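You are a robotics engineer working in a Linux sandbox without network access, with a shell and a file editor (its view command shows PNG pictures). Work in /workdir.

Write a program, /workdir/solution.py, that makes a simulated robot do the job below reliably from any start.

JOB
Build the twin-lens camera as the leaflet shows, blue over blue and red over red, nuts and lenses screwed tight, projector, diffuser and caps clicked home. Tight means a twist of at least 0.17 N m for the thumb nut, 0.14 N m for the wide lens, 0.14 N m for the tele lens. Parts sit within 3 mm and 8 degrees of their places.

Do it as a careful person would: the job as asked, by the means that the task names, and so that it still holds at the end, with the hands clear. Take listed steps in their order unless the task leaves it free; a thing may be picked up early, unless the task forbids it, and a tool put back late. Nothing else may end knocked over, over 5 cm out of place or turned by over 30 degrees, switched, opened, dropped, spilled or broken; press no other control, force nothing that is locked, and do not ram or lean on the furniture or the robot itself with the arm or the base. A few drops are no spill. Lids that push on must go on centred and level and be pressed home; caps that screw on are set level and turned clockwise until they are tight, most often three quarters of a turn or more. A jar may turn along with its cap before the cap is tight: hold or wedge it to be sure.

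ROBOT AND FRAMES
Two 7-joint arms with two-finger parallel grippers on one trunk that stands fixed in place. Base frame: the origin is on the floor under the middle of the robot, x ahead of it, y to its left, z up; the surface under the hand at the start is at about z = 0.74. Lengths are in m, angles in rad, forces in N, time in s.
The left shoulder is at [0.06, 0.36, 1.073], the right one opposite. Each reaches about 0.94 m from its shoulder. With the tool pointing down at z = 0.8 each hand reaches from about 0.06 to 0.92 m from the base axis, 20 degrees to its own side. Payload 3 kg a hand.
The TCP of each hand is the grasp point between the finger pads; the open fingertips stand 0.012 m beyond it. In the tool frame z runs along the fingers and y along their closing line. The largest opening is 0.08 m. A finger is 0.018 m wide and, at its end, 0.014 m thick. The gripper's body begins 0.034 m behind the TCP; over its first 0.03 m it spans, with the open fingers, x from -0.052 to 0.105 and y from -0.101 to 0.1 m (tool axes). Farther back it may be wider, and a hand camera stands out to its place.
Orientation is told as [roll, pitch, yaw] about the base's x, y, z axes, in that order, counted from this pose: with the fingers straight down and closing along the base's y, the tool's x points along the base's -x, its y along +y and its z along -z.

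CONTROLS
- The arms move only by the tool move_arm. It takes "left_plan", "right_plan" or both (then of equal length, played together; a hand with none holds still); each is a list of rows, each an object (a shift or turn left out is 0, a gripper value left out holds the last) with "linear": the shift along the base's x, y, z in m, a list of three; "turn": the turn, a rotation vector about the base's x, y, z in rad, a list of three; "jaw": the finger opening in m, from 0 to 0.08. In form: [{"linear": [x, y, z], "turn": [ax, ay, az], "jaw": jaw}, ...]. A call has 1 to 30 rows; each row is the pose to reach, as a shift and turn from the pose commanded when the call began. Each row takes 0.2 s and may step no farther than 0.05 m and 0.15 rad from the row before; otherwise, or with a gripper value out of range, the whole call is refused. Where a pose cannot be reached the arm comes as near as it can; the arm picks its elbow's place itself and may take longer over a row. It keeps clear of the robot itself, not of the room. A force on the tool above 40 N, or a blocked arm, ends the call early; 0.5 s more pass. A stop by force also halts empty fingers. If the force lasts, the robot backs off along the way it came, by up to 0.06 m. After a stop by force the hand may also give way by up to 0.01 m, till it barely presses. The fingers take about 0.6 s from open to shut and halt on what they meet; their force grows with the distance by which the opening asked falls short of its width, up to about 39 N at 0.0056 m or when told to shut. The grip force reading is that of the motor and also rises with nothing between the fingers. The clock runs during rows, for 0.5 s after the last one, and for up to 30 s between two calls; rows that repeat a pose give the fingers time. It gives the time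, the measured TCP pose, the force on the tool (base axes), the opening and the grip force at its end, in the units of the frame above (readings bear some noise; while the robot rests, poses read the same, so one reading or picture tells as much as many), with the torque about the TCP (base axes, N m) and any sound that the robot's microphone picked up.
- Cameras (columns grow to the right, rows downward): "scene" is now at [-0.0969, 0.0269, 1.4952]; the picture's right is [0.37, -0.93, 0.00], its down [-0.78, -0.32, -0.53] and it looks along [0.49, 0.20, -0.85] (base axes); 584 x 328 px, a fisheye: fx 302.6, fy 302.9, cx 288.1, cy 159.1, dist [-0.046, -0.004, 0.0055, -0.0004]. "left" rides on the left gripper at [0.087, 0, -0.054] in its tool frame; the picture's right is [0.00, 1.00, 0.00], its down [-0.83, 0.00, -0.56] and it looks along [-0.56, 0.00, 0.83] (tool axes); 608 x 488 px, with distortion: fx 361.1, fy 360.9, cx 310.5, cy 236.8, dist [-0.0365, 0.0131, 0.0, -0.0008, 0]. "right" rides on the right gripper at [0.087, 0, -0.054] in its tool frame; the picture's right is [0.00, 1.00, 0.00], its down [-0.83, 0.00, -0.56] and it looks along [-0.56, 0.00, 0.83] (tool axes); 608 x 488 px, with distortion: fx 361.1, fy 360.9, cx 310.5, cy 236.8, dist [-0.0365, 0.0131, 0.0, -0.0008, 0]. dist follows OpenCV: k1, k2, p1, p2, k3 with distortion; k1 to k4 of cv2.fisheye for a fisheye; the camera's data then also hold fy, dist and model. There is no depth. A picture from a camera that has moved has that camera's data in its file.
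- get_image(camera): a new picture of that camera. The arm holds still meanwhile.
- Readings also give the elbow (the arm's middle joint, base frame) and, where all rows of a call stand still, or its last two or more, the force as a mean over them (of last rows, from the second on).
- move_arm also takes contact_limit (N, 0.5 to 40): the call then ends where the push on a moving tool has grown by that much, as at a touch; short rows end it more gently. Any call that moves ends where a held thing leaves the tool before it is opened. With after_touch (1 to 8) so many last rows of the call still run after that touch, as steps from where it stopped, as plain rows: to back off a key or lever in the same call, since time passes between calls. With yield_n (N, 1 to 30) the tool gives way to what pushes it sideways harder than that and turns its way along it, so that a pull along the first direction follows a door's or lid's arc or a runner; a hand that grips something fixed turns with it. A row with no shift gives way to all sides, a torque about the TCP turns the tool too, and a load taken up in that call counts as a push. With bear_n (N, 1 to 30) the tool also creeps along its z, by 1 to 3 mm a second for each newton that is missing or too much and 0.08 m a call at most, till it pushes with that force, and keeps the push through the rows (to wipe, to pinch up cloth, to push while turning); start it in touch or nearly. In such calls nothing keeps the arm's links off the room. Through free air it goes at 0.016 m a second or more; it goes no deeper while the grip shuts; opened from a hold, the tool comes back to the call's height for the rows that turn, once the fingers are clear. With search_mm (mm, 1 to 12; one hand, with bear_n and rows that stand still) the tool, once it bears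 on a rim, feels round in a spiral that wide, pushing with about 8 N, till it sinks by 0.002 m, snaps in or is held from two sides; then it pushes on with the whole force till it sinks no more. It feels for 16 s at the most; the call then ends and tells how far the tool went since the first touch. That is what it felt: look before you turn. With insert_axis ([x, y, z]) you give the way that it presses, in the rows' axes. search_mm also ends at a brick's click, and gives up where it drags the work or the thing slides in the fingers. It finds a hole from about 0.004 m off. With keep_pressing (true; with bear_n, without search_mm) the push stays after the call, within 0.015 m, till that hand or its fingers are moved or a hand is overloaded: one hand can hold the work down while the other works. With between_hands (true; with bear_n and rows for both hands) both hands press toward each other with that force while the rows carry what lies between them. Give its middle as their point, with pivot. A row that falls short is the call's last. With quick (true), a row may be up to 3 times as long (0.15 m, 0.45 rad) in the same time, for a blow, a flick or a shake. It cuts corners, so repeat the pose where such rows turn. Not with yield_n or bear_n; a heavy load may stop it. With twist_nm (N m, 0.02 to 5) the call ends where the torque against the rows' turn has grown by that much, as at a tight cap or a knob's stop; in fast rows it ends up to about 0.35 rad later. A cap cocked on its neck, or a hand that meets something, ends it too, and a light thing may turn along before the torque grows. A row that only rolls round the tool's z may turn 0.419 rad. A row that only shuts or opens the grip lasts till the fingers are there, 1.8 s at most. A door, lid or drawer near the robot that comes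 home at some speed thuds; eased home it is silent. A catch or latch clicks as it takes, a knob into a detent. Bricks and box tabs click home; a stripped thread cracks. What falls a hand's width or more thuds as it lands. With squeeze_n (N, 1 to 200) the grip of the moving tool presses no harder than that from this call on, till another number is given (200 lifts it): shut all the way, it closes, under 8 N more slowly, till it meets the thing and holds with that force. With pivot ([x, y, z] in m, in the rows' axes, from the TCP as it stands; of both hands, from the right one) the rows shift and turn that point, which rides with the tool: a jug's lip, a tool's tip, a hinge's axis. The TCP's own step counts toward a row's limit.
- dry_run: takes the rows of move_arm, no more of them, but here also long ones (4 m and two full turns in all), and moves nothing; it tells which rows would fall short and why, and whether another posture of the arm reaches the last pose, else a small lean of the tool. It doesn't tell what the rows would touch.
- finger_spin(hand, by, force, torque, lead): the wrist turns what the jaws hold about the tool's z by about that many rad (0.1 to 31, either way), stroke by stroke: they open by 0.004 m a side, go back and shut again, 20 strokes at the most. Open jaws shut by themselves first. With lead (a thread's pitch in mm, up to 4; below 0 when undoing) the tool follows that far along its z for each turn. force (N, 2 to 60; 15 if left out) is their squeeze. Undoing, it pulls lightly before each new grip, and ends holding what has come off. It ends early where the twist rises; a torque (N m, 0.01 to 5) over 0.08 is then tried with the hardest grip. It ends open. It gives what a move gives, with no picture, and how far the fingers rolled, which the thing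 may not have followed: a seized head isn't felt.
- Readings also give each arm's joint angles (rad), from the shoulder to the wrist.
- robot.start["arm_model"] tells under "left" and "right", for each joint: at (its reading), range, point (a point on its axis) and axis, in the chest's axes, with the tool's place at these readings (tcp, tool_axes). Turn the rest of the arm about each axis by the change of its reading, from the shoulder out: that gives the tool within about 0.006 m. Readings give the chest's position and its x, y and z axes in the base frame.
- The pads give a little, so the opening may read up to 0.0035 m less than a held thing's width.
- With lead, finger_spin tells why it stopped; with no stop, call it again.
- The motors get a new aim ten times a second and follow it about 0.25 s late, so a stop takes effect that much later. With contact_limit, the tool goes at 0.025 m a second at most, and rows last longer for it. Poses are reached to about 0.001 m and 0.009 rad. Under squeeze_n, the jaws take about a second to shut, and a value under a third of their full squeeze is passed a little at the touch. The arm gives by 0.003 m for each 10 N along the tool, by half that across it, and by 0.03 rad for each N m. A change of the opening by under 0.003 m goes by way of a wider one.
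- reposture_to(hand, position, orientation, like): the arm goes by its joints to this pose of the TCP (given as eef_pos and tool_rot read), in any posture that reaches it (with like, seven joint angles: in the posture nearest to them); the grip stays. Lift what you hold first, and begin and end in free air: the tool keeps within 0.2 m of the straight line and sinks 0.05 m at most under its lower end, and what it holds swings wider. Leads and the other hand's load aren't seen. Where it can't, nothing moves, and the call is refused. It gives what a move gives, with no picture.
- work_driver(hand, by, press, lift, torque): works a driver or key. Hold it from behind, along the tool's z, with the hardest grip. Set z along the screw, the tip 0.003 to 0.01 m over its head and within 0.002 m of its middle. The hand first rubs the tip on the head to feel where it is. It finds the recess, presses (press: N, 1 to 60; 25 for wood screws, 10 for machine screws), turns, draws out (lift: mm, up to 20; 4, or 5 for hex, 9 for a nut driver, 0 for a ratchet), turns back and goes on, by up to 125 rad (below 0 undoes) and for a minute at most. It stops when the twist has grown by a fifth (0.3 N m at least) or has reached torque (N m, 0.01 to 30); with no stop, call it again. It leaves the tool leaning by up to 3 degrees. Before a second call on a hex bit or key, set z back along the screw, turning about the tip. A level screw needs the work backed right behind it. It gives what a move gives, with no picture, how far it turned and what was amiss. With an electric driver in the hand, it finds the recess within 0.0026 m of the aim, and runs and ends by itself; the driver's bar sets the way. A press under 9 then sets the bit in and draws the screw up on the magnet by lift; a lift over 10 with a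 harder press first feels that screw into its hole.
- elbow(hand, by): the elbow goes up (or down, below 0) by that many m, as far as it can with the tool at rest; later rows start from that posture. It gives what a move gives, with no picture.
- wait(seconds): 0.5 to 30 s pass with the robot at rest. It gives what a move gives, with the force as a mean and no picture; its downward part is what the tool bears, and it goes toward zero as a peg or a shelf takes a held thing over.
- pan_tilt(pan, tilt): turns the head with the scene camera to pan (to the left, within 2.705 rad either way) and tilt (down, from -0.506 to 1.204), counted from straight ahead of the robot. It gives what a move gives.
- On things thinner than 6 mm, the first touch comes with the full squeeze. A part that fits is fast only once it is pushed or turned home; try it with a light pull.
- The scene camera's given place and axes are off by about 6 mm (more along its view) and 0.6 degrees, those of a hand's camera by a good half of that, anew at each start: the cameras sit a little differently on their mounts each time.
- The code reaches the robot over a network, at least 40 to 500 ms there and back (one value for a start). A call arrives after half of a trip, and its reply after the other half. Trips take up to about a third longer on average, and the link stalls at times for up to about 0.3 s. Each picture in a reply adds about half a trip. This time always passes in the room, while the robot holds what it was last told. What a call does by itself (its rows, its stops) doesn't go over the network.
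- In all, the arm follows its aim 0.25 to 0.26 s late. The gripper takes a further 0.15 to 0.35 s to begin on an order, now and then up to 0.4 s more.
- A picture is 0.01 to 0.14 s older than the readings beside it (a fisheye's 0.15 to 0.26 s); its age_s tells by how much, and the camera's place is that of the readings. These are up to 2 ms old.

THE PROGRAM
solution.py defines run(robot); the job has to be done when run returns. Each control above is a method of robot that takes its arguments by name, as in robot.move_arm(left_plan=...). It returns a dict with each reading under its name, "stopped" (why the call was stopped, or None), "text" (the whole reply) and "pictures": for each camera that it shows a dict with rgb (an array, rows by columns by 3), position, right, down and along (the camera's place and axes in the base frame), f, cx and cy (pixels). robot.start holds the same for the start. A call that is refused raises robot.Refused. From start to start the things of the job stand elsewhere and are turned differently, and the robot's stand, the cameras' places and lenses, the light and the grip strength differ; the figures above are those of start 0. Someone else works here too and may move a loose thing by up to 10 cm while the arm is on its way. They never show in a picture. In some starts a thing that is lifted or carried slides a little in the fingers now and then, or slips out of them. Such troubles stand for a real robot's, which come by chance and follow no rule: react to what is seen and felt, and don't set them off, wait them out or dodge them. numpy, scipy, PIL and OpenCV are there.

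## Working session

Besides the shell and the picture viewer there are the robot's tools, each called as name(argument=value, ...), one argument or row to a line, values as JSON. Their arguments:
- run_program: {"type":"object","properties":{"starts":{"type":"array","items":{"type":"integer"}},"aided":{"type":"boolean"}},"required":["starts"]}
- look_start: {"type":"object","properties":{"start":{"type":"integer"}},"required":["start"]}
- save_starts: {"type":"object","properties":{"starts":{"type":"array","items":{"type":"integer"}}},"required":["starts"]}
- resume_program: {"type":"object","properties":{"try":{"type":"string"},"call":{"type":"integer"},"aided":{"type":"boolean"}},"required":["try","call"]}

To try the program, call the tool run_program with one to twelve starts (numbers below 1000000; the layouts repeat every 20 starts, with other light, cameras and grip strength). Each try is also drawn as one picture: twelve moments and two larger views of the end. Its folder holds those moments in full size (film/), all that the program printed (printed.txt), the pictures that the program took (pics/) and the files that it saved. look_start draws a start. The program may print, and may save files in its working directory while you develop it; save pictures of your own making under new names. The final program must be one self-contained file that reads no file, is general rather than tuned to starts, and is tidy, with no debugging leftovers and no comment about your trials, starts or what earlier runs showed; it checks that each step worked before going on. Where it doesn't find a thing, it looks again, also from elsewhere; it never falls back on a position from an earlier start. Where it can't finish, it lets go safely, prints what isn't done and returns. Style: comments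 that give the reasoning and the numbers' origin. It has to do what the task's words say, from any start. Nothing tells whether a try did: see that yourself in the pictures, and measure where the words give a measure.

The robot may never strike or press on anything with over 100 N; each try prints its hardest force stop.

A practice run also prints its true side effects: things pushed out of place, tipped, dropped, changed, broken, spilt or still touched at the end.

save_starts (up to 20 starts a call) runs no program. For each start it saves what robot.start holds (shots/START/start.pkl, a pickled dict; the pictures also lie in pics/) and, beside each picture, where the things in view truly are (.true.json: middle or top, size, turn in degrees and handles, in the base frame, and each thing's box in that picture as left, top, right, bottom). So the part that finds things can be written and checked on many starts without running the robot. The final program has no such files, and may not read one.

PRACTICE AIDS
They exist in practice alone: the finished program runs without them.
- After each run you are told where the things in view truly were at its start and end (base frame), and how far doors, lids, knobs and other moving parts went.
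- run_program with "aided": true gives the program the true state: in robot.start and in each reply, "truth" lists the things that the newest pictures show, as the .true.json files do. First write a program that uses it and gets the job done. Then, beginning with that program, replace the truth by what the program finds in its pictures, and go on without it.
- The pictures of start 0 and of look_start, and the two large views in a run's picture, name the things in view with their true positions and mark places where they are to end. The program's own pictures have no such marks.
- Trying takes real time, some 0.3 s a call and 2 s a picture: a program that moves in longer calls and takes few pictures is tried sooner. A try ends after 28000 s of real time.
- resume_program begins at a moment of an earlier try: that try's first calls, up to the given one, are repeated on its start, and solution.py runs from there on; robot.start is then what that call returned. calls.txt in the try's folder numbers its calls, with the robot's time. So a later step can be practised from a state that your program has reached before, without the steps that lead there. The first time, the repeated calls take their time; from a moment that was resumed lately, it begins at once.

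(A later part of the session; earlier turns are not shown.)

```bash
cd /workdir && wc -l src/* && cat src/p0_head* src/p1_models*
```

```text
   37 src/p0_head.py
  210 src/p1_models.py
  310 src/p2_vision.py
  170 src/p3_find.py
  159 src/p3b_fallen.py
  175 src/p4_arm.py
  343 src/p5_bench.py
  440 src/p6_job.py
 1844 total
"""Builds the twin-lens camera of the leaflet."""
from collections import namedtuple
from contextlib import suppress
from itertools import chain, islice

import cv2
import numpy as np
from scipy.spatial import cKDTree
from scipy.spatial.transform import Rotation

MM = 0.001
UP = np.array([0.0, 0.0, 1.0])


def spin(vector):
    return Rotation.from_rotvec(vector).as_matrix()


def rz(angle):
    return spin(UP * angle)


def turn_between(start, end):
    return Rotation.from_matrix(end @ start.T).as_rotvec()


def wrap(angle, period=2 * np.pi):
    return (angle + period / 2) % period - period / 2


def flat(vector):
    return float(np.hypot(vector[0], vector[1]))


def grid(*axes):
    return np.stack(np.meshgrid(*axes, indexing="ij"), -1).reshape(-1, len(axes))


# ---------------------------------------------------------------- the parts

# Colours that a pixel can be tested for. HOLE is a spot darker than all around it, PLAIN is
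# light without such a spot. Polished walls mirror the table, so they may have ANY colour.
TABLE, DARK, LIGHT, GOLD, PURPLE, BLUE, RED, GREEN, HOLE, PLAIN, ANY = range(11)

Solid = namedtuple("Solid", "centre low high radius bore half top wall")


def tube(radius, low, high, top, wall=None, bore=0, at=(0, 0)):
    return Solid(np.array(at) * MM, low * MM, high * MM, radius * MM, bore * MM, None,
                 top, top if wall is None else wall)


def box(half, low, high, top, wall=None, at=(0, 0)):
    return Solid(np.array(at) * MM, low * MM, high * MM, None, None, np.array(half) * MM,
                 top, top if wall is None else wall)


def spot(radius, level, colour, bore=0, at=(0, 0)):
    """A flat mark: a tube just high enough to be seen on the face that bears it."""
    return tube(radius, level, level + 0.02, colour, bore=bore, at=at)


# Sizes in mm, measured in close-up pictures, from the middle of each part's foot. On the base
# and the plate x runs from blue to red.
EYE_X, STUD_X, PIN_XY = 50, 98, 15
MODELS = {
    "base": [box((112.3, 35.5), 0, 18, LIGHT, ANY), tube(12.8, 18, 26, DARK, bore=8.8),
             box((22, 4.5), 18, 18.02, BLUE, at=(-EYE_X, -29.5)),
             box((22, 4.5), 18, 18.02, RED, at=(EYE_X, -29.5))]
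    + [tube(2.9, 18, 62.3, ANY, at=(side * STUD_X, 0)) for side in (-1, 1)]
    + [tube(2.9, 18, 21.7, GOLD, at=at + (side * EYE_X, 0))
       for side in (-1, 1) for at in grid((-PIN_XY, PIN_XY), (-PIN_XY, PIN_XY))]
    + [tube(1.5, 21.7, 29, ANY, at=(side * EYE_X + pin, pin))
       for side in (-1, 1) for pin in (-PIN_XY, PIN_XY)],
    "board": [box((18.8, 18.8), 0, 2.2, GREEN), tube(13.3, 2.2, 14, DARK)]
    + [spot(3.4, 2.2, GOLD, 2.1, (side * PIN_XY, side * PIN_XY)) for side in (-1, 1)],
    "filter": [tube(9.7, 0.5, 14, GOLD, bore=8), tube(8, 0, 8.4, ANY)],
    "baffle": [tube(16.6, 0.5, 23, DARK, bore=14.5)],
    "projector": [tube(7.3, 0, 7.5, DARK), tube(10.7, 7.5, 27, PURPLE), spot(4, 27, ANY)],
    "spacer": [tube(7.7, 0, 30, LIGHT, ANY), spot(4.5, 30, HOLE)],
    "plate": [box((110.8, 23.7), 0, 6.2, DARK), spot(8.8, 6.2, ANY)]
    + [spot(3.9, 6.2, ANY, at=(side * STUD_X, 0)) for side in (-1, 1)]
    + [tube(18.2, 6.2, 10, BLUE, bore=13.6, at=(-EYE_X, 0)), spot(13.6, 6.2, ANY, at=(-EYE_X, 0)),
       tube(14.3, 6.2, 10, RED, bore=9.7, at=(EYE_X, 0)), spot(9.7, 6.2, ANY, at=(EYE_X, 0))],
    "nut": [tube(6.8, 0, 4.2, ANY), tube(11.8, 4.2, 14, LIGHT, ANY), spot(3.4, 14, HOLE)],
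    "diffuser": [tube(8, 0, 5.4, ANY), tube(11.8, 5.4, 15.4, LIGHT), tube(6, 15.4, 17.8, LIGHT),
                 spot(4, 17.8, PLAIN)],
    "wide": [tube(12, 0, 4.5, ANY), tube(19, 4.5, 6.8, DARK), tube(19.9, 6.8, 13, BLUE),
             tube(19.9, 13, 39.3, DARK), tube(18.2, 39.3, 40.3, BLUE, DARK), spot(16, 40.3, ANY)],
    "tele": [tube(8, 0, 4.5, ANY), tube(15, 4.5, 6.8, DARK), tube(15.8, 6.8, 13.3, RED),
             tube(15.8, 13.3, 58.4, DARK), tube(13.9, 58.4, 60.2, RED, DARK), spot(11.6, 60.2, ANY)],
    "blue cap": [tube(23, 0, 11.7, BLUE)],
    "red cap": [tube(18.4, 0, 11.7, RED)],
}
# The plate waits on two rails, which a flat bar joins.
PLATE_REST = 14
RAILS = [box((6, 35), 0, PLATE_REST, ANY, at=(side * 75, 0)) for side in (-1, 1)]
RAILS.append(box((75, 7), 0, 4, ANY))


class Thing:
    """A model with its place: the middle of its foot and its axes."""

    def __init__(self, kind, position, axes=np.eye(3), solids=None):
        self.kind, self.position, self.axes = kind, np.array(position, float), axes
        self.solids = solids or MODELS[kind]
        self.height = max(solid.high for solid in self.solids)
        self.radius = max(solid.radius or flat(solid.half) for solid in self.solids)

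    @property
    def yaw(self):
        return np.arctan2(self.axes[1, 0], self.axes[0, 0])

    @property
    def tilt(self):
        return np.arccos(np.clip(self.axes[2, 2], -1, 1))

    @property
    def middle(self):
        return self.point(UP * self.height / 2)

    def point(self, local):
        return self.position + np.asarray(local) @ self.axes.T

    def local(self, point):
        return (point - self.position) @ self.axes

    def moved(self, shift, turn=(0, 0, 0)):
        return Thing(self.kind, self.position + shift, spin(turn) @ self.axes, self.solids)

    def within(self, frame):
        """The thing as seen from another thing's place and axes."""
        return Thing(self.kind, frame.local(self.position), frame.axes.T @ self.axes, self.solids)

    def on(self, frame):
        """The reverse of within. The axes are squared anew, or their rounding would compound."""
        axes = Rotation.from_matrix(frame.axes @ self.axes).as_matrix()
        return Thing(self.kind, frame.point(self.position), axes, self.solids)

    def gaps(self, points):
        """For each solid, how far the nearest of the points is from it; negative inside."""
        local, gaps = self.local(points), []
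        for solid in self.solids:
            aside = local[:, :2] - solid.centre
            aside = (np.hypot(*aside.T) - solid.radius if solid.radius
                     else (abs(aside) - solid.half).max(1))
            beyond = np.maximum(solid.low - local[:, 2], local[:, 2] - solid.high)
            gaps.append(np.maximum(aside, beyond).min(initial=1))
        return np.array(gaps)

    def extent(self, directions):
        """How far the thing reaches along each direction, counted from the frame's origin."""
        local = directions @ self.axes
        level, along = local[..., :2], local[..., 2]
        return directions @ self.position + np.max([
            level @ s.centre + np.maximum(s.low * along, s.high * along)
            + (s.radius * np.linalg.norm(level, axis=-1) if s.radius else abs(level) @ s.half)
            for s in self.solids], 0)

    @property
    def bottom(self):
        return -self.extent(-UP)

    def corners(self):
        """The corners of a box round the thing."""
        half = np.max([abs(s.centre) + (s.radius or s.half) for s in self.solids], 0)
        low = min(solid.low for solid in self.solids)
        return self.point(grid((-half[0], half[0]), (-half[1], half[1]), (low, self.height)))

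    def cast(self, origin, rays):
        """Where each ray first meets the thing (in ray lengths), and the colour there."""
        origin, rays = self.local(origin), rays @ self.axes + 1e-12
        depth, colour = np.full(len(rays), np.inf), np.full(len(rays), TABLE)
        for solid in self.solids:
            start = origin[:2] - solid.centre
            faces = np.sort((np.array([solid.low, solid.high]) - origin[2]) / rays[:, 2:], 1)
            if solid.radius:
                enter, leave = through_circle(start, rays[:, :2], solid.radius)
            else:
                near, far = (-solid.half - start) / rays[:, :2], (solid.half - start) / rays[:, :2]
                enter, leave = np.minimum(near, far).max(1), np.maximum(near, far).min(1)
            hit = np.maximum(enter, faces[:, 0])
            if solid.bore:
                enter, inner_wall = through_circle(start, rays[:, :2], solid.bore)
                hit = np.where((enter < hit) & (hit < inner_wall), inner_wall, hit)
            first = (hit > 0) & (hit < np.minimum(leave, faces[:, 1])) & (hit < depth)
            depth[first] = hit[first]
            colour[first] = np.where(hit == faces[:, 0], solid.top, solid.wall)[first]
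        return depth, colour

    def edges(self, eye):
        """Points 2 mm apart on all rims and outlines as seen from eye, with their tangents."""
        eye, lines = self.local(eye), []

        def line(start, end):
            count = int(np.linalg.norm(end - start) / (2 * MM))
            if count:
                along = (np.arange(count)[:, None] + 0.5) / count
                lines.append(np.c_[start + along * (end - start), np.tile(end - start, (count, 1))])

        for solid in self.solids:
            foot, head = (np.r_[solid.centre, level] for level in (solid.low, solid.high))
            ends = (head, foot) if solid.high - solid.low > 0.1 * MM else (head,)
            if solid.radius:
                for end, radius in [(e, solid.radius) for e in ends] + [(head, solid.bore)]:
                    angle = np.linspace(0, 2 * np.pi, int(np.pi * radius / MM), endpoint=False)
                    out = np.c_[np.cos(angle), np.sin(angle), 0 * angle]
                    lines.append(np.c_[end + radius * out, np.cross(UP, out)])
                to_eye = eye - foot
                graze = np.arccos(min(1, solid.radius / max(flat(to_eye), MM)))
                for angle in np.arctan2(to_eye[1], to_eye[0]) + np.array([-graze, graze]):
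                    out = solid.radius * rz(angle)[:, 0]
                    line(foot + out, head + out)
            else:
                ring = np.c_[solid.half * [[-1, -1], [1, -1], [1, 1], [-1, 1]], np.zeros(4)]
                for k in range(4):
                    for end in ends:
                        line(end + ring[k - 1], end + ring[k])
        lines = np.vstack(lines)
        tangents = lines[:, 3:] / np.linalg.norm(lines[:, 3:], axis=1, keepdims=True)
        return self.point(lines[:, :3]), tangents @ self.axes.T


def through_circle(start, steps, radius):
    """Where flat rays enter and leave a circle round the origin; a miss gives an empty span."""
    a, b = (steps ** 2).sum(1), steps @ start
    root = np.sqrt(np.maximum(b * b - a * (start @ start - radius ** 2), 0))
    return (-b - root) / a, (-b + root) / a


def merged(things):
    """One thing made of several that stand square on the first."""
    solids = []
    for thing in things:
        x, y, z = things[0].local(thing.position)
        solids += [s._replace(centre=s.centre + (x, y), low=s.low + z, high=s.high + z)
                   for s in thing.solids]
    return Thing(things[0].kind, things[0].position, things[0].axes, solids)


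def fingers(position, axes, opening):
    """The two fingers, a little oversize, as a thing in the tool's axes."""
    inner = opening / 2 / MM
    solids = [box((10, 8), -9, 13, ANY, at=(0, side * (inner + 7.5))) for side in (-1, 1)]
    solids += [box((13, 13), -60, -5, ANY, at=(0, side * (inner + 16))) for side in (-1, 1)]
    return Thing("fingers", position, axes, solids)
```

```bash
cd /workdir && cat src/p2_vision*
```

```text
# ---------------------------------------------------------------- seeing

def camera_axes(picture):
    axes = np.transpose([picture["right"], picture["down"], picture["along"]])
    return Rotation.from_matrix(axes).as_matrix()


class View:
    """A hand camera's picture, with its colour masks and the fingers that stand in it."""

    def __init__(self, picture, hand, mount, table_tint=None):
        self.hand, self.told_axes = hand, camera_axes(picture)
        self.focal = np.array([picture["f"], picture["fy"]])
        self.centre = np.array([picture["cx"], picture["cy"]])
        self.dist = np.array(picture["dist"], float)
        self.rgb = picture["rgb"].astype(np.float32)
        self.size = np.array(self.rgb.shape[1::-1])
        self.tint, self.masks = colour_masks(self.rgb, table_tint)
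        self.remount(mount)

    def remount(self, mount):
        """Places the camera by its offset from the TCP and a small turn, in its own axes."""
        self.position = self.hand.position + self.told_axes @ mount[:3]
        self.axes = self.told_axes @ spin(mount[3:])

    def project(self, points):
        seen = (points - self.position) @ self.axes
        # Clipped well outside the picture, where the lens formula would fold back.
        xy = np.clip(seen[..., :2] / np.maximum(seen[..., 2:], MM), -1.5, 1.5)
        x, y, r2 = xy[..., 0], xy[..., 1], (xy ** 2).sum(-1)
        k1, k2, p1, p2, k3 = self.dist
        gain = 1 + r2 * (k1 + r2 * (k2 + r2 * k3))
        bent = np.stack([x * gain + 2 * p1 * x * y + p2 * (r2 + 2 * x * x),
                         y * gain + 2 * p2 * x * y + p1 * (r2 + 2 * y * y)], -1)
        return bent * self.focal + self.centre

    def rays(self, pixels):
        bent = (np.reshape(pixels, (-1, 1, 2)) - self.centre) / self.focal
        xy = cv2.undistortPoints(bent, np.eye(3), self.dist).reshape(-1, 2)
        return np.c_[xy, np.ones(len(xy))] @ self.axes.T

    def on_level(self, pixels, level):
        rays = self.rays(pixels)
        return self.position + rays * (level - self.position[2]) / np.minimum(rays[:, 2:], -1e-3)

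    def inside(self, pixels, margin=1):
        return ((pixels >= margin) & (pixels <= self.size - 1 - margin)).all(-1)

    def cast(self, things, rays):
        """Depth, colour and index of the first thing on each ray; -1 where there is none."""
        depth, colour = np.full(len(rays), np.inf), np.full(len(rays), TABLE)
        index = np.full(len(rays), -1)
        for k, thing in enumerate(things):
            hit, shade = thing.cast(self.position, rays)
            first = hit < depth
            depth[first], colour[first], index[first] = hit[first], shade[first], k
        return depth, colour, index


def colour_masks(rgb, tint):
    """Sorts pixels by their colour relative to the teal table, which cancels the light's cast.

    Colours are log ratios. Relative to the table, (red/green, blue/green) is (0.22, 0) for grey,
    (1.15, 0) red, (-0.2, 0.5) blue, (0.55, 0.6) purple, (0.36, -0.7) gold and (-0.24, -0.26)
    green; the limits lie between those. Dark and light overlap, for gloss and shadow.
    """
    log = np.log(cv2.GaussianBlur(rgb, (0, 0), 0.7) + 4)
    ratios, light = log[..., ::2] - log[..., 1:2], log.mean(2)
    if tint is None:
        # Of the large areas in view the table is the least red.
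        tint = np.array([np.percentile(ratios[..., 0], 10), np.median(ratios[..., 1])])
        for _ in range(3):
            tint = np.median(ratios[np.linalg.norm(ratios - tint, axis=2) < 0.08], 0)
    red, blue = np.moveaxis(ratios - tint, 2, 0)
    teal = np.hypot(red, blue) < 0.05
    light -= np.median(light[teal] if teal.any() else light)
    grey = (red > 0.11) & (red < 0.45) & (abs(blue) < 0.2)
    # 25 px is wider than any part's bore looks from the nearest view.
    pit = cv2.morphologyEx(light, cv2.MORPH_BLACKHAT, np.ones((25, 25), np.uint8))
    masks = np.ones((ANY + 1,) + light.shape, bool)
    masks[TABLE] = (red > -0.12) & (red < 0.11) & (abs(blue) < 0.11) & (light > -1)
    masks[DARK] = grey & (light < -0.15) | (light < -0.6) & (red < 0.45) & (abs(blue) < 0.25)
    masks[LIGHT] = grey & (light > -0.35)
    masks[GOLD] = (blue < -0.22) & (red > 0.08)
    masks[PURPLE] = (blue > 0.2) & (red > 0.3)
    masks[BLUE] = (blue > 0.2) & (red < 0.17)
    masks[RED] = (red > 0.5) & (abs(blue) < 0.25)
    masks[GREEN] = (blue < -0.1) & (red < 0.08)
    masks[HOLE] = pit > 0.2
    masks[PLAIN] = masks[LIGHT] & (pit < 0.12)
    return tint, masks


def stencil(view, thing, others, halo, rays=3000):
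    """Points on the thing that the view should show, with their colours.

    With halo, also points in a band of 2 to 5 mm round its outline, which should show the table.
    """
    outline = view.project(thing.corners())
    per_mm = view.focal[0] * MM / max((thing.position - view.position) @ view.axes[:, 2], 0.05)
    low = np.maximum(outline.min(0) - 6 * per_mm, 1)
    high = np.minimum(outline.max(0) + 6 * per_mm, view.size - 2)
    if (high - low).min() < 4:
        return np.zeros((0, 3)), np.zeros(0, int)
    step = max(1, np.sqrt((high - low).prod() / rays))
    columns, rows = (np.arange(a, b, step) for a, b in zip(low, high))
    rays = view.rays(grid(columns, rows))
    depth, colour, index = view.cast([thing, view.hand] + others, rays)
    keep = index == 0
    if halo:
        empty = (index < 0).reshape(len(columns), -1).astype(np.uint8)
        away = cv2.distanceTransform(empty, cv2.DIST_L2, 3).ravel() * step / per_mm
        own = (index != 0).reshape(len(columns), -1).astype(np.uint8)
        near = cv2.distanceTransform(own, cv2.DIST_L2, 3).ravel() * step / per_mm
        band = (away > 2) & (near < 5 + step / per_mm)
        depth[band] = (thing.position - view.position) @ view.axes[:, 2]
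        keep |= band
    return view.position + rays[keep] * depth[keep, None], colour[keep]


def agreement(view, points, colours, floor=0):
    """How well stencils (one for each leading index) fit: 1 is perfect.

    Each colour counts alike, so a thin ring or a small hole weighs as much as a large wall. With
    a floor, a colour that is missing altogether still counts as much as that.
    """
    pixels = np.clip(np.rint(view.project(points)).astype(int), 0, view.size - 1)
    hits = view.masks[colours, pixels[..., 1], pixels[..., 0]]
    shares = [hits[..., colours == c].mean(-1) for c in set(colours) - {ANY}
              if (colours == c).sum() > 3]
    if not shares:
        return np.zeros(points.shape[:-2])
    return np.maximum(shares, floor).prod(0) ** (1 / len(shares))


def match(view, thing, others=(), halo=False, floor=0):
    return float(agreement(view, *stencil(view, thing, list(others), halo), floor))


def slide(view, thing, reach, turns=(0,), others=(), halo=True):
    """The thing at the level shift (within reach) and turn where its colours fit best."""
    points, colours = stencil(view, thing, list(others), halo)
    if not len(points):
        return thing
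    # 80 points of each colour are enough to rank the places.
    few = np.concatenate([np.flatnonzero(colours == c)[::1 + (colours == c).sum() // 80]
                          for c in set(colours)])
    points, colours = points[few] - thing.position, colours[few]
    steps = np.linspace(-reach, reach, 1 + 2 * max(5, int(reach / (4 * MM))))
    shifts = grid(steps, steps, [0])
    scores = np.array([agreement(view, (thing.position + shifts)[:, None] + points @ rz(turn).T,
                                 colours, 0.02) for turn in turns])
    best = scores >= scores.max() - 0.01
    k = np.argmax(best.sum(1))
    return thing.moved(shifts[best[k]].mean(0), UP * turns[k])


Edges = namedtuple("Edges", "points normals pixels expected")


def borders(view, thing, others, margin):
    """Points on the thing's visible colour borders, with their pixels and normals."""
    points, tangents = thing.edges(view.position)
    pixels = view.project(points)
    along = view.project(points + tangents * 0.1 * MM) - pixels
    normals = along[:, ::-1] * (1, -1) / (np.linalg.norm(along, axis=1, keepdims=True) + 1e-9)
    keep = view.inside(pixels, margin)
    points, pixels, normals = points[keep], pixels[keep], normals[keep]
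    if not len(points):
        return points, pixels, normals
    scene = [view.hand, thing, *others]
    # A point is hidden by anything more than 0.5% nearer the camera, or next to a finger.
    visible = view.cast(scene, points - view.position)[0] > 0.995
    (_, colour_a, index_a), (_, colour_b, index_b) = (
        view.cast(scene, view.rays(pixels + side * normals)) for side in (-1, 1))
    keep = visible & (colour_a != colour_b) & (index_a != 0) & (index_b != 0)
    keep &= (colour_a != PLAIN) & (colour_b != PLAIN)
    return points[keep], pixels[keep], normals[keep]


def find_edges(view, thing, others, width):
    """Pairs the thing's borders with the nearest strong edges in the picture."""
    points, pixels, normals = borders(view, thing, others, width + 2)
    if not len(points):
        return Edges(points, normals, pixels, 0)
    offsets = np.arange(-width - 1, width + 1.1, 0.25)
    across = (pixels[:, None] + normals[:, None] * offsets[:, None]).astype(np.float32)
    profile = cv2.remap(view.rgb, across[..., 0], across[..., 1], cv2.INTER_LINEAR)
    profile = cv2.GaussianBlur(profile, (9, 1), 2, borderType=cv2.BORDER_REPLICATE)
    slope, offsets = np.linalg.norm(profile[:, 4:] - profile[:, :-4], axis=2), offsets[2:-2]
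    peaks = (slope[:, 1:-1] >= slope[:, :-2]) & (slope[:, 1:-1] >= slope[:, 2:])
    appeal = slope[:, 1:-1] * peaks * np.exp(-0.5 * (offsets[1:-1] / width) ** 2)
    row, peak = np.arange(len(points)), appeal.argmax(1) + 1
    before, top, after = (slope[row, peak + k] for k in (-1, 0, 1))
    offset = offsets[peak] + 0.125 * (after - before) / np.maximum(2 * top - before - after, 1e-3)
    # Grain alone gives slopes of up to 4 grey levels a pixel.
    keep = (appeal.max(1) > 0) & (top > 5)
    found = pixels + normals * offset[:, None]
    return Edges(points[keep], normals[keep], found[keep], len(points))


def misses(views, edges, points):
    """How many pixels the points lie beside the edges that they were paired with."""
    return np.concatenate([((view.project(at) - e.pixels) * e.normals).sum(1)
                           for view, e, at in zip(views, edges, points)])


def solve(residuals, spread, start):
    """Robust Gauss-Newton on pixel residuals; spread is each unknown's prior deviation."""
    free, x = np.flatnonzero(spread), np.array(start, float)
    prior = np.diag(1 / np.asarray(spread, float)[free] ** 2)
    for scale in (2, 1, 0.5, 0.5):
        r = residuals(x)
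        slopes = np.array([residuals(x + 1e-5 * np.eye(len(x))[k]) - r for k in free]) / 1e-5
        weighted = slopes / (1 + (r / scale) ** 2)
        x[free] -= np.linalg.solve(weighted @ slopes.T + prior, weighted @ r + prior @ x[free])
    return x


def fit(views, thing, spread, others=(), axes=np.eye(3), widths=(4, 2, 1.5)):
    """Moves the thing onto the pictures' edges.

    spread gives the prior deviation of three shifts and three turns along axes; 0 holds one
    fixed. Returns the moved thing and the share of its edges that lie within a pixel.
    """
    def placed(x):
        return thing.moved(axes @ x[:3], axes @ x[3:])

    x, share = np.zeros(6), 0
    for width in widths:
        edges = [find_edges(view, placed(x), list(others), width) for view in views]
        if sum(len(e.points) for e in edges) < 8:
            return placed(x), 0
        local = [placed(x).local(e.points) for e in edges]

        def residuals(x):
            return misses(views, edges, map(placed(x).point, local))

        x = solve(residuals, spread, x)
        share = (abs(residuals(x)) < 1).sum() / sum(e.expected for e in edges)
    return placed(x), share


def slope_tensor(view):
    """For each pixel, the three terms of the squared slope along a direction: xx, xy and yy."""
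    smooth = cv2.GaussianBlur(view.rgb, (0, 0), 1)
    across, down = (cv2.Sobel(smooth, -1, *order) / 8 for order in ((1, 0), (0, 1)))
    return np.stack([across * across, 2 * across * down, down * down], -1).sum(2)


def rake(view, thing, spans, others, axes):
    """Tries every move within spans (three shifts, three turns along axes), 2.5 px apart, and
    gives the thing after the one that lays most of its borders on edges."""
    points, pixels, normals = borders(view, thing, others, 2)
    if len(points) < 8:
        return thing
    few = slice(None, None, 1 + len(points) // 150)
    arms, pixels, normals = points[few] - thing.position, pixels[few], normals[few]

    def project(moves):
        turns = Rotation.from_rotvec(moves[:, 3:] @ axes.T).as_matrix().transpose(0, 2, 1)
        return view.project((thing.position + moves[:, :3] @ axes.T)[:, None] + arms @ turns)

    sweeps = np.percentile(abs(((project(np.diag(spans)) - pixels) * normals).sum(2)), 85, axis=1)
    shares = grid(*(np.arange(-n, n + 1) / max(n, 1) for n in np.minimum(sweeps // 2.5, 10)))
    tensor = slope_tensor(view)
    weights, scores = normals[:, [0, 0, 1]] * normals[:, [0, 1, 1]], []
    for batch in np.array_split(shares, 1 + len(shares) // 2000):
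        at = np.clip(np.rint(project(batch * spans)).astype(int), 0, view.size - 1)
        slope = np.sqrt(abs((tensor[at[..., 1], at[..., 0]] * weights).sum(2)))
        # A slope of 4 grey levels a pixel counts half; of equal moves the smaller wins.
        scores.append((slope / (slope + 4)).mean(1) - 0.01 * (batch ** 2).sum(1))
    move = shares[np.concatenate(scores).argmax()] * spans
    return thing.moved(axes @ move[:3], axes @ move[3:])


def pin_down(view, starts, spans, others=(), axes=np.eye(3)):
    """The best fit within spans of any of the starts, and the share of its edges that fit.

    A fit alone may lock on to a neighbouring edge once its start is 1.5 mm off.
    """
    starts = [starts[0]] + [rake(view, start, spans, others, axes) for start in starts]
    fits = [fit([view], start, np.array(spans) / 3, others, axes, (3, 2, 1.5)) for start in starts]
    return max(fits, key=lambda found: found[1])


def fit_mount(views, thing, mount, others=()):
    """Solves for the camera's mount and the thing's place together, from views all round it.

    An error of the mount turns with the hand while the thing stays put; that tells them apart.
    """
    others, x = list(others), np.zeros(10)
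    # The priors are the stated mount errors, then wide ones for the thing's x, y and yaw.
    spread = np.r_[[4 * MM] * 3, [0.006] * 3, 0.02, 0.02, 0, 0.1]
    loose = (5 * MM, 5 * MM, 3 * MM, 0.005, 0.005, 0.03)
    seen = [fit([v], slide(v, thing, 10 * MM, (0,), others), loose, others)[0] for v in views]
    for width in (2, 2, 1.5):
        edges = [find_edges(view, t, others, width) for view, t in zip(views, seen)]
        local = [t.local(e.points) for t, e in zip(seen, edges)]

        def residuals(x):
            for view in views:
                view.remount(mount + x[:6])
            return misses(views, edges, map(thing.moved(x[6:9], UP * x[9]).point, local))

        x = solve(residuals, spread, x)
        share = (abs(residuals(x)) < 1).sum() / max(1, sum(e.expected for e in edges))
        seen = [thing.moved(x[6:9], UP * x[9])] * len(views)
    return mount + x[:6], seen[0], share
```

```bash
cd /workdir && cat src/p3_find* src/p3b*
```

```text
# ---------------------------------------------------------------- finding

# For each small part, the colour of a blob that gives it away, the blob's height over the
# table, and the least and greatest width that the blob may have (mm).
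SEEDS = {"board": (GREEN, 2, 15, 50), "filter": (GOLD, 8, 10, 30), "baffle": (DARK, 12, 22, 55),
         "projector": (PURPLE, 17, 14, 38), "spacer": (HOLE, 30, 3, 13), "nut": (HOLE, 14, 3, 11),
         "diffuser": (LIGHT, 12, 16, 36), "wide": (DARK, 24, 28, 70), "tele": (DARK, 32, 26, 70),
         "blue cap": (BLUE, 7, 32, 60), "red cap": (RED, 7, 26, 50)}
# Whole parts in plain sight match at over 0.85; other things that are taken for them, under 0.7.
GOOD_MATCH = 0.72
# Parts that are not round, with the turn after which they look the same again.
KEYED = {"base": 2 * np.pi, "plate": 2 * np.pi, "board": np.pi}


def blobs(view, colour, level, least, most):
    """Where blobs of this colour and width (mm) would lie if they were at this level."""
    mask = view.masks[colour].astype(np.uint8)
    if colour == HOLE:
        mask &= cv2.blur(view.masks[LIGHT].astype(np.float32), (15, 15)) > 0.4
    elif colour == GREEN:
        # A board's barrel splits its green into corners, which are joined again here.
        mask = cv2.morphologyEx(mask, cv2.MORPH_OPEN, np.ones((3, 3), np.uint8))
        mask |= view.masks[DARK] & (cv2.dilate(mask, np.ones((9, 9), np.uint8)) > 0)
    _, _, stats, centres = cv2.connectedComponentsWithStats(mask)
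    if len(stats) < 2:
        return np.zeros((0, 3))
    places = view.on_level(centres[1:], level)
    distance = (places - view.position) @ view.axes[:, 2]
    width = np.sqrt(stats[1:, cv2.CC_STAT_AREA] * 4 / np.pi) * distance / view.focal[0] / MM
    return places[(width > least) & (width < most) & (distance < 0.6)]


def in_sight(view, thing, others=()):
    """The share of the thing's outline that is in the picture and hidden by nothing else."""
    points = thing.edges(view.position)[0][::3]
    hidden = view.cast([view.hand, *others], points - view.position)[0] < 0.995
    return float((view.inside(view.project(points), 2) & ~hidden).mean())


def spread_of(thing, shift=3 * MM, turn=0.05):
    """The prior for a thing that stands level at a known height."""
    return shift, shift, 0, 0, 0, turn if thing.kind in KEYED else 0


def locate(view, thing, reach, others=(), swing=0.1):
    """The thing fitted to the view, and its match.

    It is looked for within reach (m) and swing (rad) of where it is thought to be.
    """
    others, turns = list(others), (0,)
    if thing.kind in KEYED:
        # Steps that move the thing's rim by about 2.5 mm, the smallest turns first.
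        turns = np.arange(0, swing, 2.5 * MM / thing.radius)
        turns = np.c_[turns, -turns].ravel()[1:]
    thing = slide(view, thing, reach, turns, others)
    thing, _ = fit([view], thing, spread_of(thing), others)
    if thing.kind == "board":
        # Only the two gold rings tell a board from itself a quarter turn on.
        thing = max(thing, thing.moved(0, UP * np.pi / 2), key=lambda t: match(view, t, others))
    return thing, match(view, thing, others, halo=True)


def guesses(view, kind, table):
    """Rough places for a kind of part; base and plate bear blue and red 100 mm apart."""
    if kind in SEEDS:
        colour, level, least, most = SEEDS[kind]
        return [Thing(kind, [x, y, table]) for x, y, _ in
                blobs(view, colour, table + level * MM, least, most)]
    found = []
    level, aside = (18, 29.5) if kind == "base" else (9, 0)
    for foot in (0,) if kind == "base" else (PLATE_REST,):
        for blue in blobs(view, BLUE, table + (foot + level) * MM, 12, 40):
            for red in blobs(view, RED, table + (foot + level) * MM, 12, 40):
                if abs(flat(red - blue) - 2 * EYE_X * MM) < 8 * MM:
                    axes = rz(np.arctan2(*(red - blue)[1::-1]))
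                    middle = (red + blue) / 2 + axes @ [0, aside * MM, -level * MM]
                    found.append(Thing(kind, middle, axes))
    return found


def detect(view, kinds, table, others=()):
    """All things of these kinds that the view shows well, with their matches."""
    found, others = [], list(others)
    for kind in kinds:
        for guess in guesses(view, kind, table):
            if in_sight(view, guess, others) < 0.6 or match(view, guess, others, True) == 0 \
                    and kind in ("spacer", "nut"):
                continue
            reach, swing = (12 * MM, np.pi / 2) if kind == "board" else (7 * MM, 0.03)
            thing, score = locate(view, guess, reach, others, swing)
            if score > GOOD_MATCH and in_sight(view, thing, others) > 0.7:
                found.append((score, thing))
    return found


def footprint_gap(thing, points):
    """How far points lie, seen from above, outside the thing; negative inside."""
    local, solid = thing.local(np.atleast_2d(points))[:, :2], thing.solids[0]
    if solid.half is None:
        return np.linalg.norm(local, axis=1) - thing.radius
    return (abs(local) - solid.half).max(1)


def elect(sightings, wanted):
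    """Picks the things that most and best sightings agree on; wanted lists a kind for each."""
    def support(thing):
        return sum(score - 0.65 for score, other in sightings if other.kind == thing.kind
                   and np.linalg.norm(other.position - thing.position) < 12 * MM)

    chosen, wanted = [], list(wanted)
    for _, thing in sorted(sightings, key=lambda s: (s[1].kind in SEEDS, -support(s[1]), -s[0])):
        if thing.kind in wanted and all(footprint_gap(c, thing.position) > 3 * MM for c in chosen):
            wanted.remove(thing.kind)
            chosen.append(thing)
    return chosen


class Ground:
    """A plan of the table in cells of 4 mm: where bare table has been seen."""

    CELL = 4 * MM

    def __init__(self, level):
        self.xs, self.ys = np.arange(0.1, 1.05, self.CELL), np.arange(-0.75, 0.95, self.CELL)
        self.cells = grid(self.xs, self.ys, [level]).reshape(len(self.xs), -1, 3)
        self.bare = np.zeros(self.cells.shape[:2], bool)
        self.seen, self.behind = self.bare.copy(), self.bare.copy()

    def add(self, view):
        pixels = np.rint(view.project(self.cells)).astype(int)
        inside = view.inside(pixels) & ((self.cells - view.position) @ view.axes[:, 2] > 0)
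        bare = cv2.medianBlur(view.masks[TABLE].astype(np.uint8), 3) > 0
        self.seen |= inside
        self.bare[inside] |= bare[pixels[inside][:, 1], pixels[inside][:, 0]]

    def holds(self, places):
        """Whether places are on the table and not behind the leaflet. Gaps in the bare table that
        are up to 100 mm wide are where things stand."""
        table = cv2.morphologyEx(self.bare.astype(np.uint8), cv2.MORPH_CLOSE, np.ones((25, 25)))
        table = np.pad((table > 0) & ~self.behind, 1)
        at = np.rint((places - self.cells[0, 0])[:, :2] / self.CELL).astype(int) + 1
        return table[tuple(np.clip(at, 0, np.array(table.shape) - 1).T)]

    def around(self, point, radius):
        cells = self.cells.reshape(-1, 3)
        return cells[self.holds(cells) & (np.hypot(*(cells - point)[:, :2].T) < radius)]

    def leaflet(self):
        """The middle and heading of the leaflet's lower edge, or None.

        That edge is 420 mm long, with bare table before it and beside it but none behind.
        """
        sign = np.where(self.bare, 1.0, -1.0) * self.seen
        steps = np.arange(-66, 67) * self.CELL
        offsets, best = grid(steps, steps, [0]), (0.7, None)
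        for heading in np.radians(np.arange(-46, 47, 2)):
            depth, side, _ = abs(offsets @ rz(heading)).T
            behind = (offsets @ rz(heading))[:, 0] > 0
            zones = ((1, ~behind & (depth < 0.012) & (side < 0.21)),
                     (-1, behind & (depth < 0.012) & (side < 0.21)),
                     (-1, behind & (depth < 0.06) & (side < 0.21)),
                     (1, (depth < 0.016) & (side > 0.21) & (side < 0.24)))
            kernel = sum(want * zone / zone.sum() for want, zone in zones) / len(zones)
            score = cv2.filter2D(sign, -1, kernel.reshape(len(steps), -1),
                                 borderType=cv2.BORDER_CONSTANT)
            if score.max() > best[0]:
                best = score.max(), (self.cells.reshape(-1, 3)[score.argmax()], heading)
        return best[1]


# ---------------------------------------------------------------- finding what has fallen

# Parts that are the same either way up.
TWO_WAY = ("filter", "baffle", "spacer")


def surface(things, places, side=1):
    """The level of the things' top (or, with side -1, underside) at each place; else infinite."""
    levels = np.full(len(places), -side * np.inf)
    # Rays from 100 m off are as good as parallel.
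    eye = places.mean(0) + UP * side * 100
    for thing in things:
        hits = places[:, 2] + side * 100 * (1 - thing.cast(eye, places - eye)[0])
        levels = np.maximum(levels, hits) if side > 0 else np.minimum(levels, hits)
    return levels


class Clues:
    """What a view shows that the known things don't account for."""

    def __init__(self, view, known, ground):
        self.view = view
        # What each pixel should show, worked out at half the resolution.
        columns, rows = (np.arange(0.5, size, 2) for size in view.size)
        pixels = grid(rows, columns)[:, ::-1]
        rays, depth = view.rays(pixels), np.full(len(pixels), np.inf)
        colour = np.where(ground.holds(view.on_level(pixels, ground.cells[0, 0, 2])), TABLE, ANY)
        for thing in known + [view.hand]:
            outline = view.project(thing.corners())
            near = ((pixels > outline.min(0) - 9) & (pixels < outline.max(0) + 9)).all(1)
            near = np.flatnonzero(near | (thing is view.hand))
            hit, shade = thing.cast(view.position, rays[near])
            first = hit < depth[near]
            depth[near[first]], colour[near[first]] = hit[first], shade[first]
        colour = np.kron(colour.reshape(len(rows), -1), np.ones((2, 2))).astype(np.uint8)
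        # Things are known to 2 px, so a pixel may have any colour that is foreseen that near.
        wide, narrow = np.ones((5, 5), np.uint8), np.ones((3, 3), np.uint8)
        foreseen = [cv2.dilate((colour == c).astype(np.uint8), wide) > 0 for c in range(ANY + 1)]
        self.odd = ~(foreseen & view.masks).any(0) & ~view.masks[TABLE]
        # Edges are sorted into eight directions and spread by 2 px; foreseen ones count half.
        angles = np.arange(8) * np.pi / 8
        normals = np.c_[np.cos(angles), np.sin(angles)]
        slopes = np.sqrt(abs(slope_tensor(view) @ (normals[:, [0, 0, 1]] * normals[:, [0, 1, 1]]).T))
        edges = slopes / (slopes + 4) * (slopes / (slopes.max(2, keepdims=True) + 1e-6)) ** 4
        borderland = np.sum(foreseen, 0) > 1
        edges[borderland] /= 2
        self.edges = cv2.GaussianBlur(cv2.dilate(edges.astype(np.float32), narrow), (0, 0), 1.2)
        # A light part on the light base shows by its edges alone.
        self.odd_edges = (edges.max(2) > 0.55) & ~borderland & (colour == LIGHT)
        # A polished wall may mirror the table, but more often it doesn't.
        self.masks = np.dstack([*view.masks[:ANY], 1 - view.masks[TABLE] / 2]).astype(np.float16)

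    def read(self, image, points, *index):
        at = np.clip(np.rint(self.view.project(points)).astype(int), 0, self.view.size - 1)
        return image[(at[..., 1], at[..., 0], *index)]

    def oddness(self, kind, places):
        """The share of odd pixels in a part's colours round each place; NaN where out of sight."""
        view = self.view
        colours = list({c for solid in MODELS[kind] for c in (solid.top, solid.wall)} - {ANY})
        odd = (self.odd | self.odd_edges) & view.masks[colours].any(0)
        blur = 0.5 * Thing(kind, UP).radius * view.focal[0] / (view.position[2] - places[0, 2])
        shares = self.read(cv2.GaussianBlur(odd.astype(np.float32), (0, 0), blur), places)
        hidden = view.cast([view.hand], places - view.position)[0] < 1
        return np.where(view.inside(view.project(places), 8) & ~hidden, shares, np.nan)

    def rate(self, thing, shifts):
        """Three shares for each shift of the thing: of its borders that lie on edges, of its area
        that has its colours, and of its surroundings in which nothing odd is left."""
        points, _, normals = borders(self.view, thing, [], 2)
        area, colours = stencil(self.view, thing, [], True, 500)
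        own = colours != TABLE
        if len(points) < 8 or own.all() or not own.any():
            return np.zeros((3, len(shifts)))
        few, shifts = slice(None, None, 1 + len(points) // 60), shifts[:, None]
        directions = np.rint(np.arctan2(*normals[few].T[::-1]) / np.pi * 8).astype(int) % 8
        return np.array([self.read(self.edges, shifts + points[few], directions).mean(1),
                         self.read(self.masks, shifts + area[own], colours[own]).mean(1),
                         1 - self.read(self.odd, shifts + area[~own]).mean(1)])


def suspects(clues, kind, known, cells):
    """Where, among these cells of the table, the views show something like this part."""
    level = cells[0, 2]
    if kind == "plate":
        return [guess for lift in (0, 0.04) for clue in clues
                for guess in guesses(clue.view, kind, level + lift)
                if np.hypot(*(cells - guess.position)[:, :2].T).min() < Ground.CELL]
    part = Thing(kind, UP)
    heights = np.maximum(surface(known, cells), level) + min(part.radius, part.height / 2)
    shares = np.array([clue.oddness(kind, np.c_[cells[:, :2], heights]) for clue in clues])
    # Of places that are equally odd, those that more views show come first.
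    shares, found = np.nansum(shares, 0) / (np.isfinite(shares).sum(0) + 0.5), []
    while shares.max() > 0.1 and len(found) < 8:
        found.append(Thing(kind, cells[shares.argmax()]))
        found[-1].sh = shares.max()  #DBG
        shares[np.hypot(*(cells - found[-1].position)[:, :2].T) < max(0.022, part.radius * 1.5)] = 0
    return found


def attitudes(thing):
    """The ways in which a part may lie, 15 degrees apart. The long plate is taken to lie face up
    at about its given yaw, and needs finer steps."""
    if thing.kind == "plate":
        angles = grid([0], np.arange(-20, 21, 2.5), np.arange(-30, 31, 15))
        return thing.axes @ Rotation.from_euler("ZYX", angles, degrees=True).as_matrix()
    angles = [(heading, tilt, roll) for tilt in range(0, 91 if thing.kind in TWO_WAY else 181, 15)
              for heading in np.linspace(0, 360, round(23 * np.sin(np.radians(tilt))) + 1, False)
              for roll in ((0, 30, 60) if thing.kind == "board" else (0,))]
    return Rotation.from_euler("ZYZ", angles, degrees=True).as_matrix()


def hunt(clues, suspect, known, level, seats=()):
    """The part in its likeliest pose within 18 mm of a suspect place, with a score up to 1.

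    Each attitude is tried at places 3 mm apart, resting on the table or on known things; the best
    are fitted to all views at once. Seats are further poses to try, in which it rests in a hole.
    """
    views, cell, origin = [clue.view for clue in clues], 3 * MM, suspect.position
    span, here = np.arange(-50, 51), np.zeros((1, 3))
    levels = np.maximum(level, surface(known, origin + grid(span, span, [0]) * cell))
    levels = levels.reshape(len(span), -1)

    def resting(thing, steps):
        near = span[abs(span) * cell < np.hypot(thing.radius, thing.height / 2)]
        own = thing.middle + grid(near, near, [0]) * cell
        under = surface([thing], own, -1)
        at = np.rint((own[np.isfinite(under)] - origin) / cell + steps[:, None]).astype(int)
        at = np.clip(at + 50, 0, 100)
        lifts = (levels[at[..., 0], at[..., 1]] - under[np.isfinite(under)]).max(1)
        return steps * cell + UP * lifts[:, None]

    steps, ranked = grid(span[44:-44], span[44:-44], [0]), []
    for axes in attitudes(suspect):
        thing = Thing(suspect.kind, origin - axes[:, 2] * suspect.height / 2, axes)
        shifts = resting(thing, steps)
        usual = UP * np.median(shifts[:, 2])
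        rating = sum(clue.rate(thing.moved(usual), shifts - usual).sum(0) for clue in clues)
        ranked.append((rating.max(), thing.moved(shifts[rating.argmax()])))
    ranked = [thing for _, thing in sorted(ranked, key=lambda entry: -entry[0])]
    on_end = [thing for thing in ranked if abs(thing.axes[2, 2]) > 0.99999]
    found = []
    for start in [*seats, *on_end, *(thing for thing in ranked[:14] if thing not in on_end)]:
        # On end is how most parts come to rest: that is kept exactly, and preferred a little.
        square = start in on_end or start in seats
        swing = 0 if square else 0.2
        spread = 3 * MM, 3 * MM, 3 * MM, swing, swing, 0.2 if start.kind in KEYED else 0
        thing, share = fit(views, start, spread, known, start.axes, (5, 3, 2, 1.5))
        _, colours, halo = np.mean([clue.rate(thing, here)[:, 0] for clue in clues], 0)
        gap = 0 if start in seats else abs(resting(thing, here)[0, 2]) / MM
        score = share * np.sqrt(colours * halo) + 0.04 * square - 0.05 * np.clip(gap - 1.5, 0, 5)
        count = sum(len(borders(view, thing, known, 3)[0]) for view in views)
        found.append(((score - 0.3) * count, score, thing))
        thing.info = share, colours, halo, gap  #DBG
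    DBG["hunt"] = found  #DBG
    # Of two poses with the same outline, the one that accounts for more edges is the true one.
    return max(found, key=lambda entry: entry[0])[1:]
```

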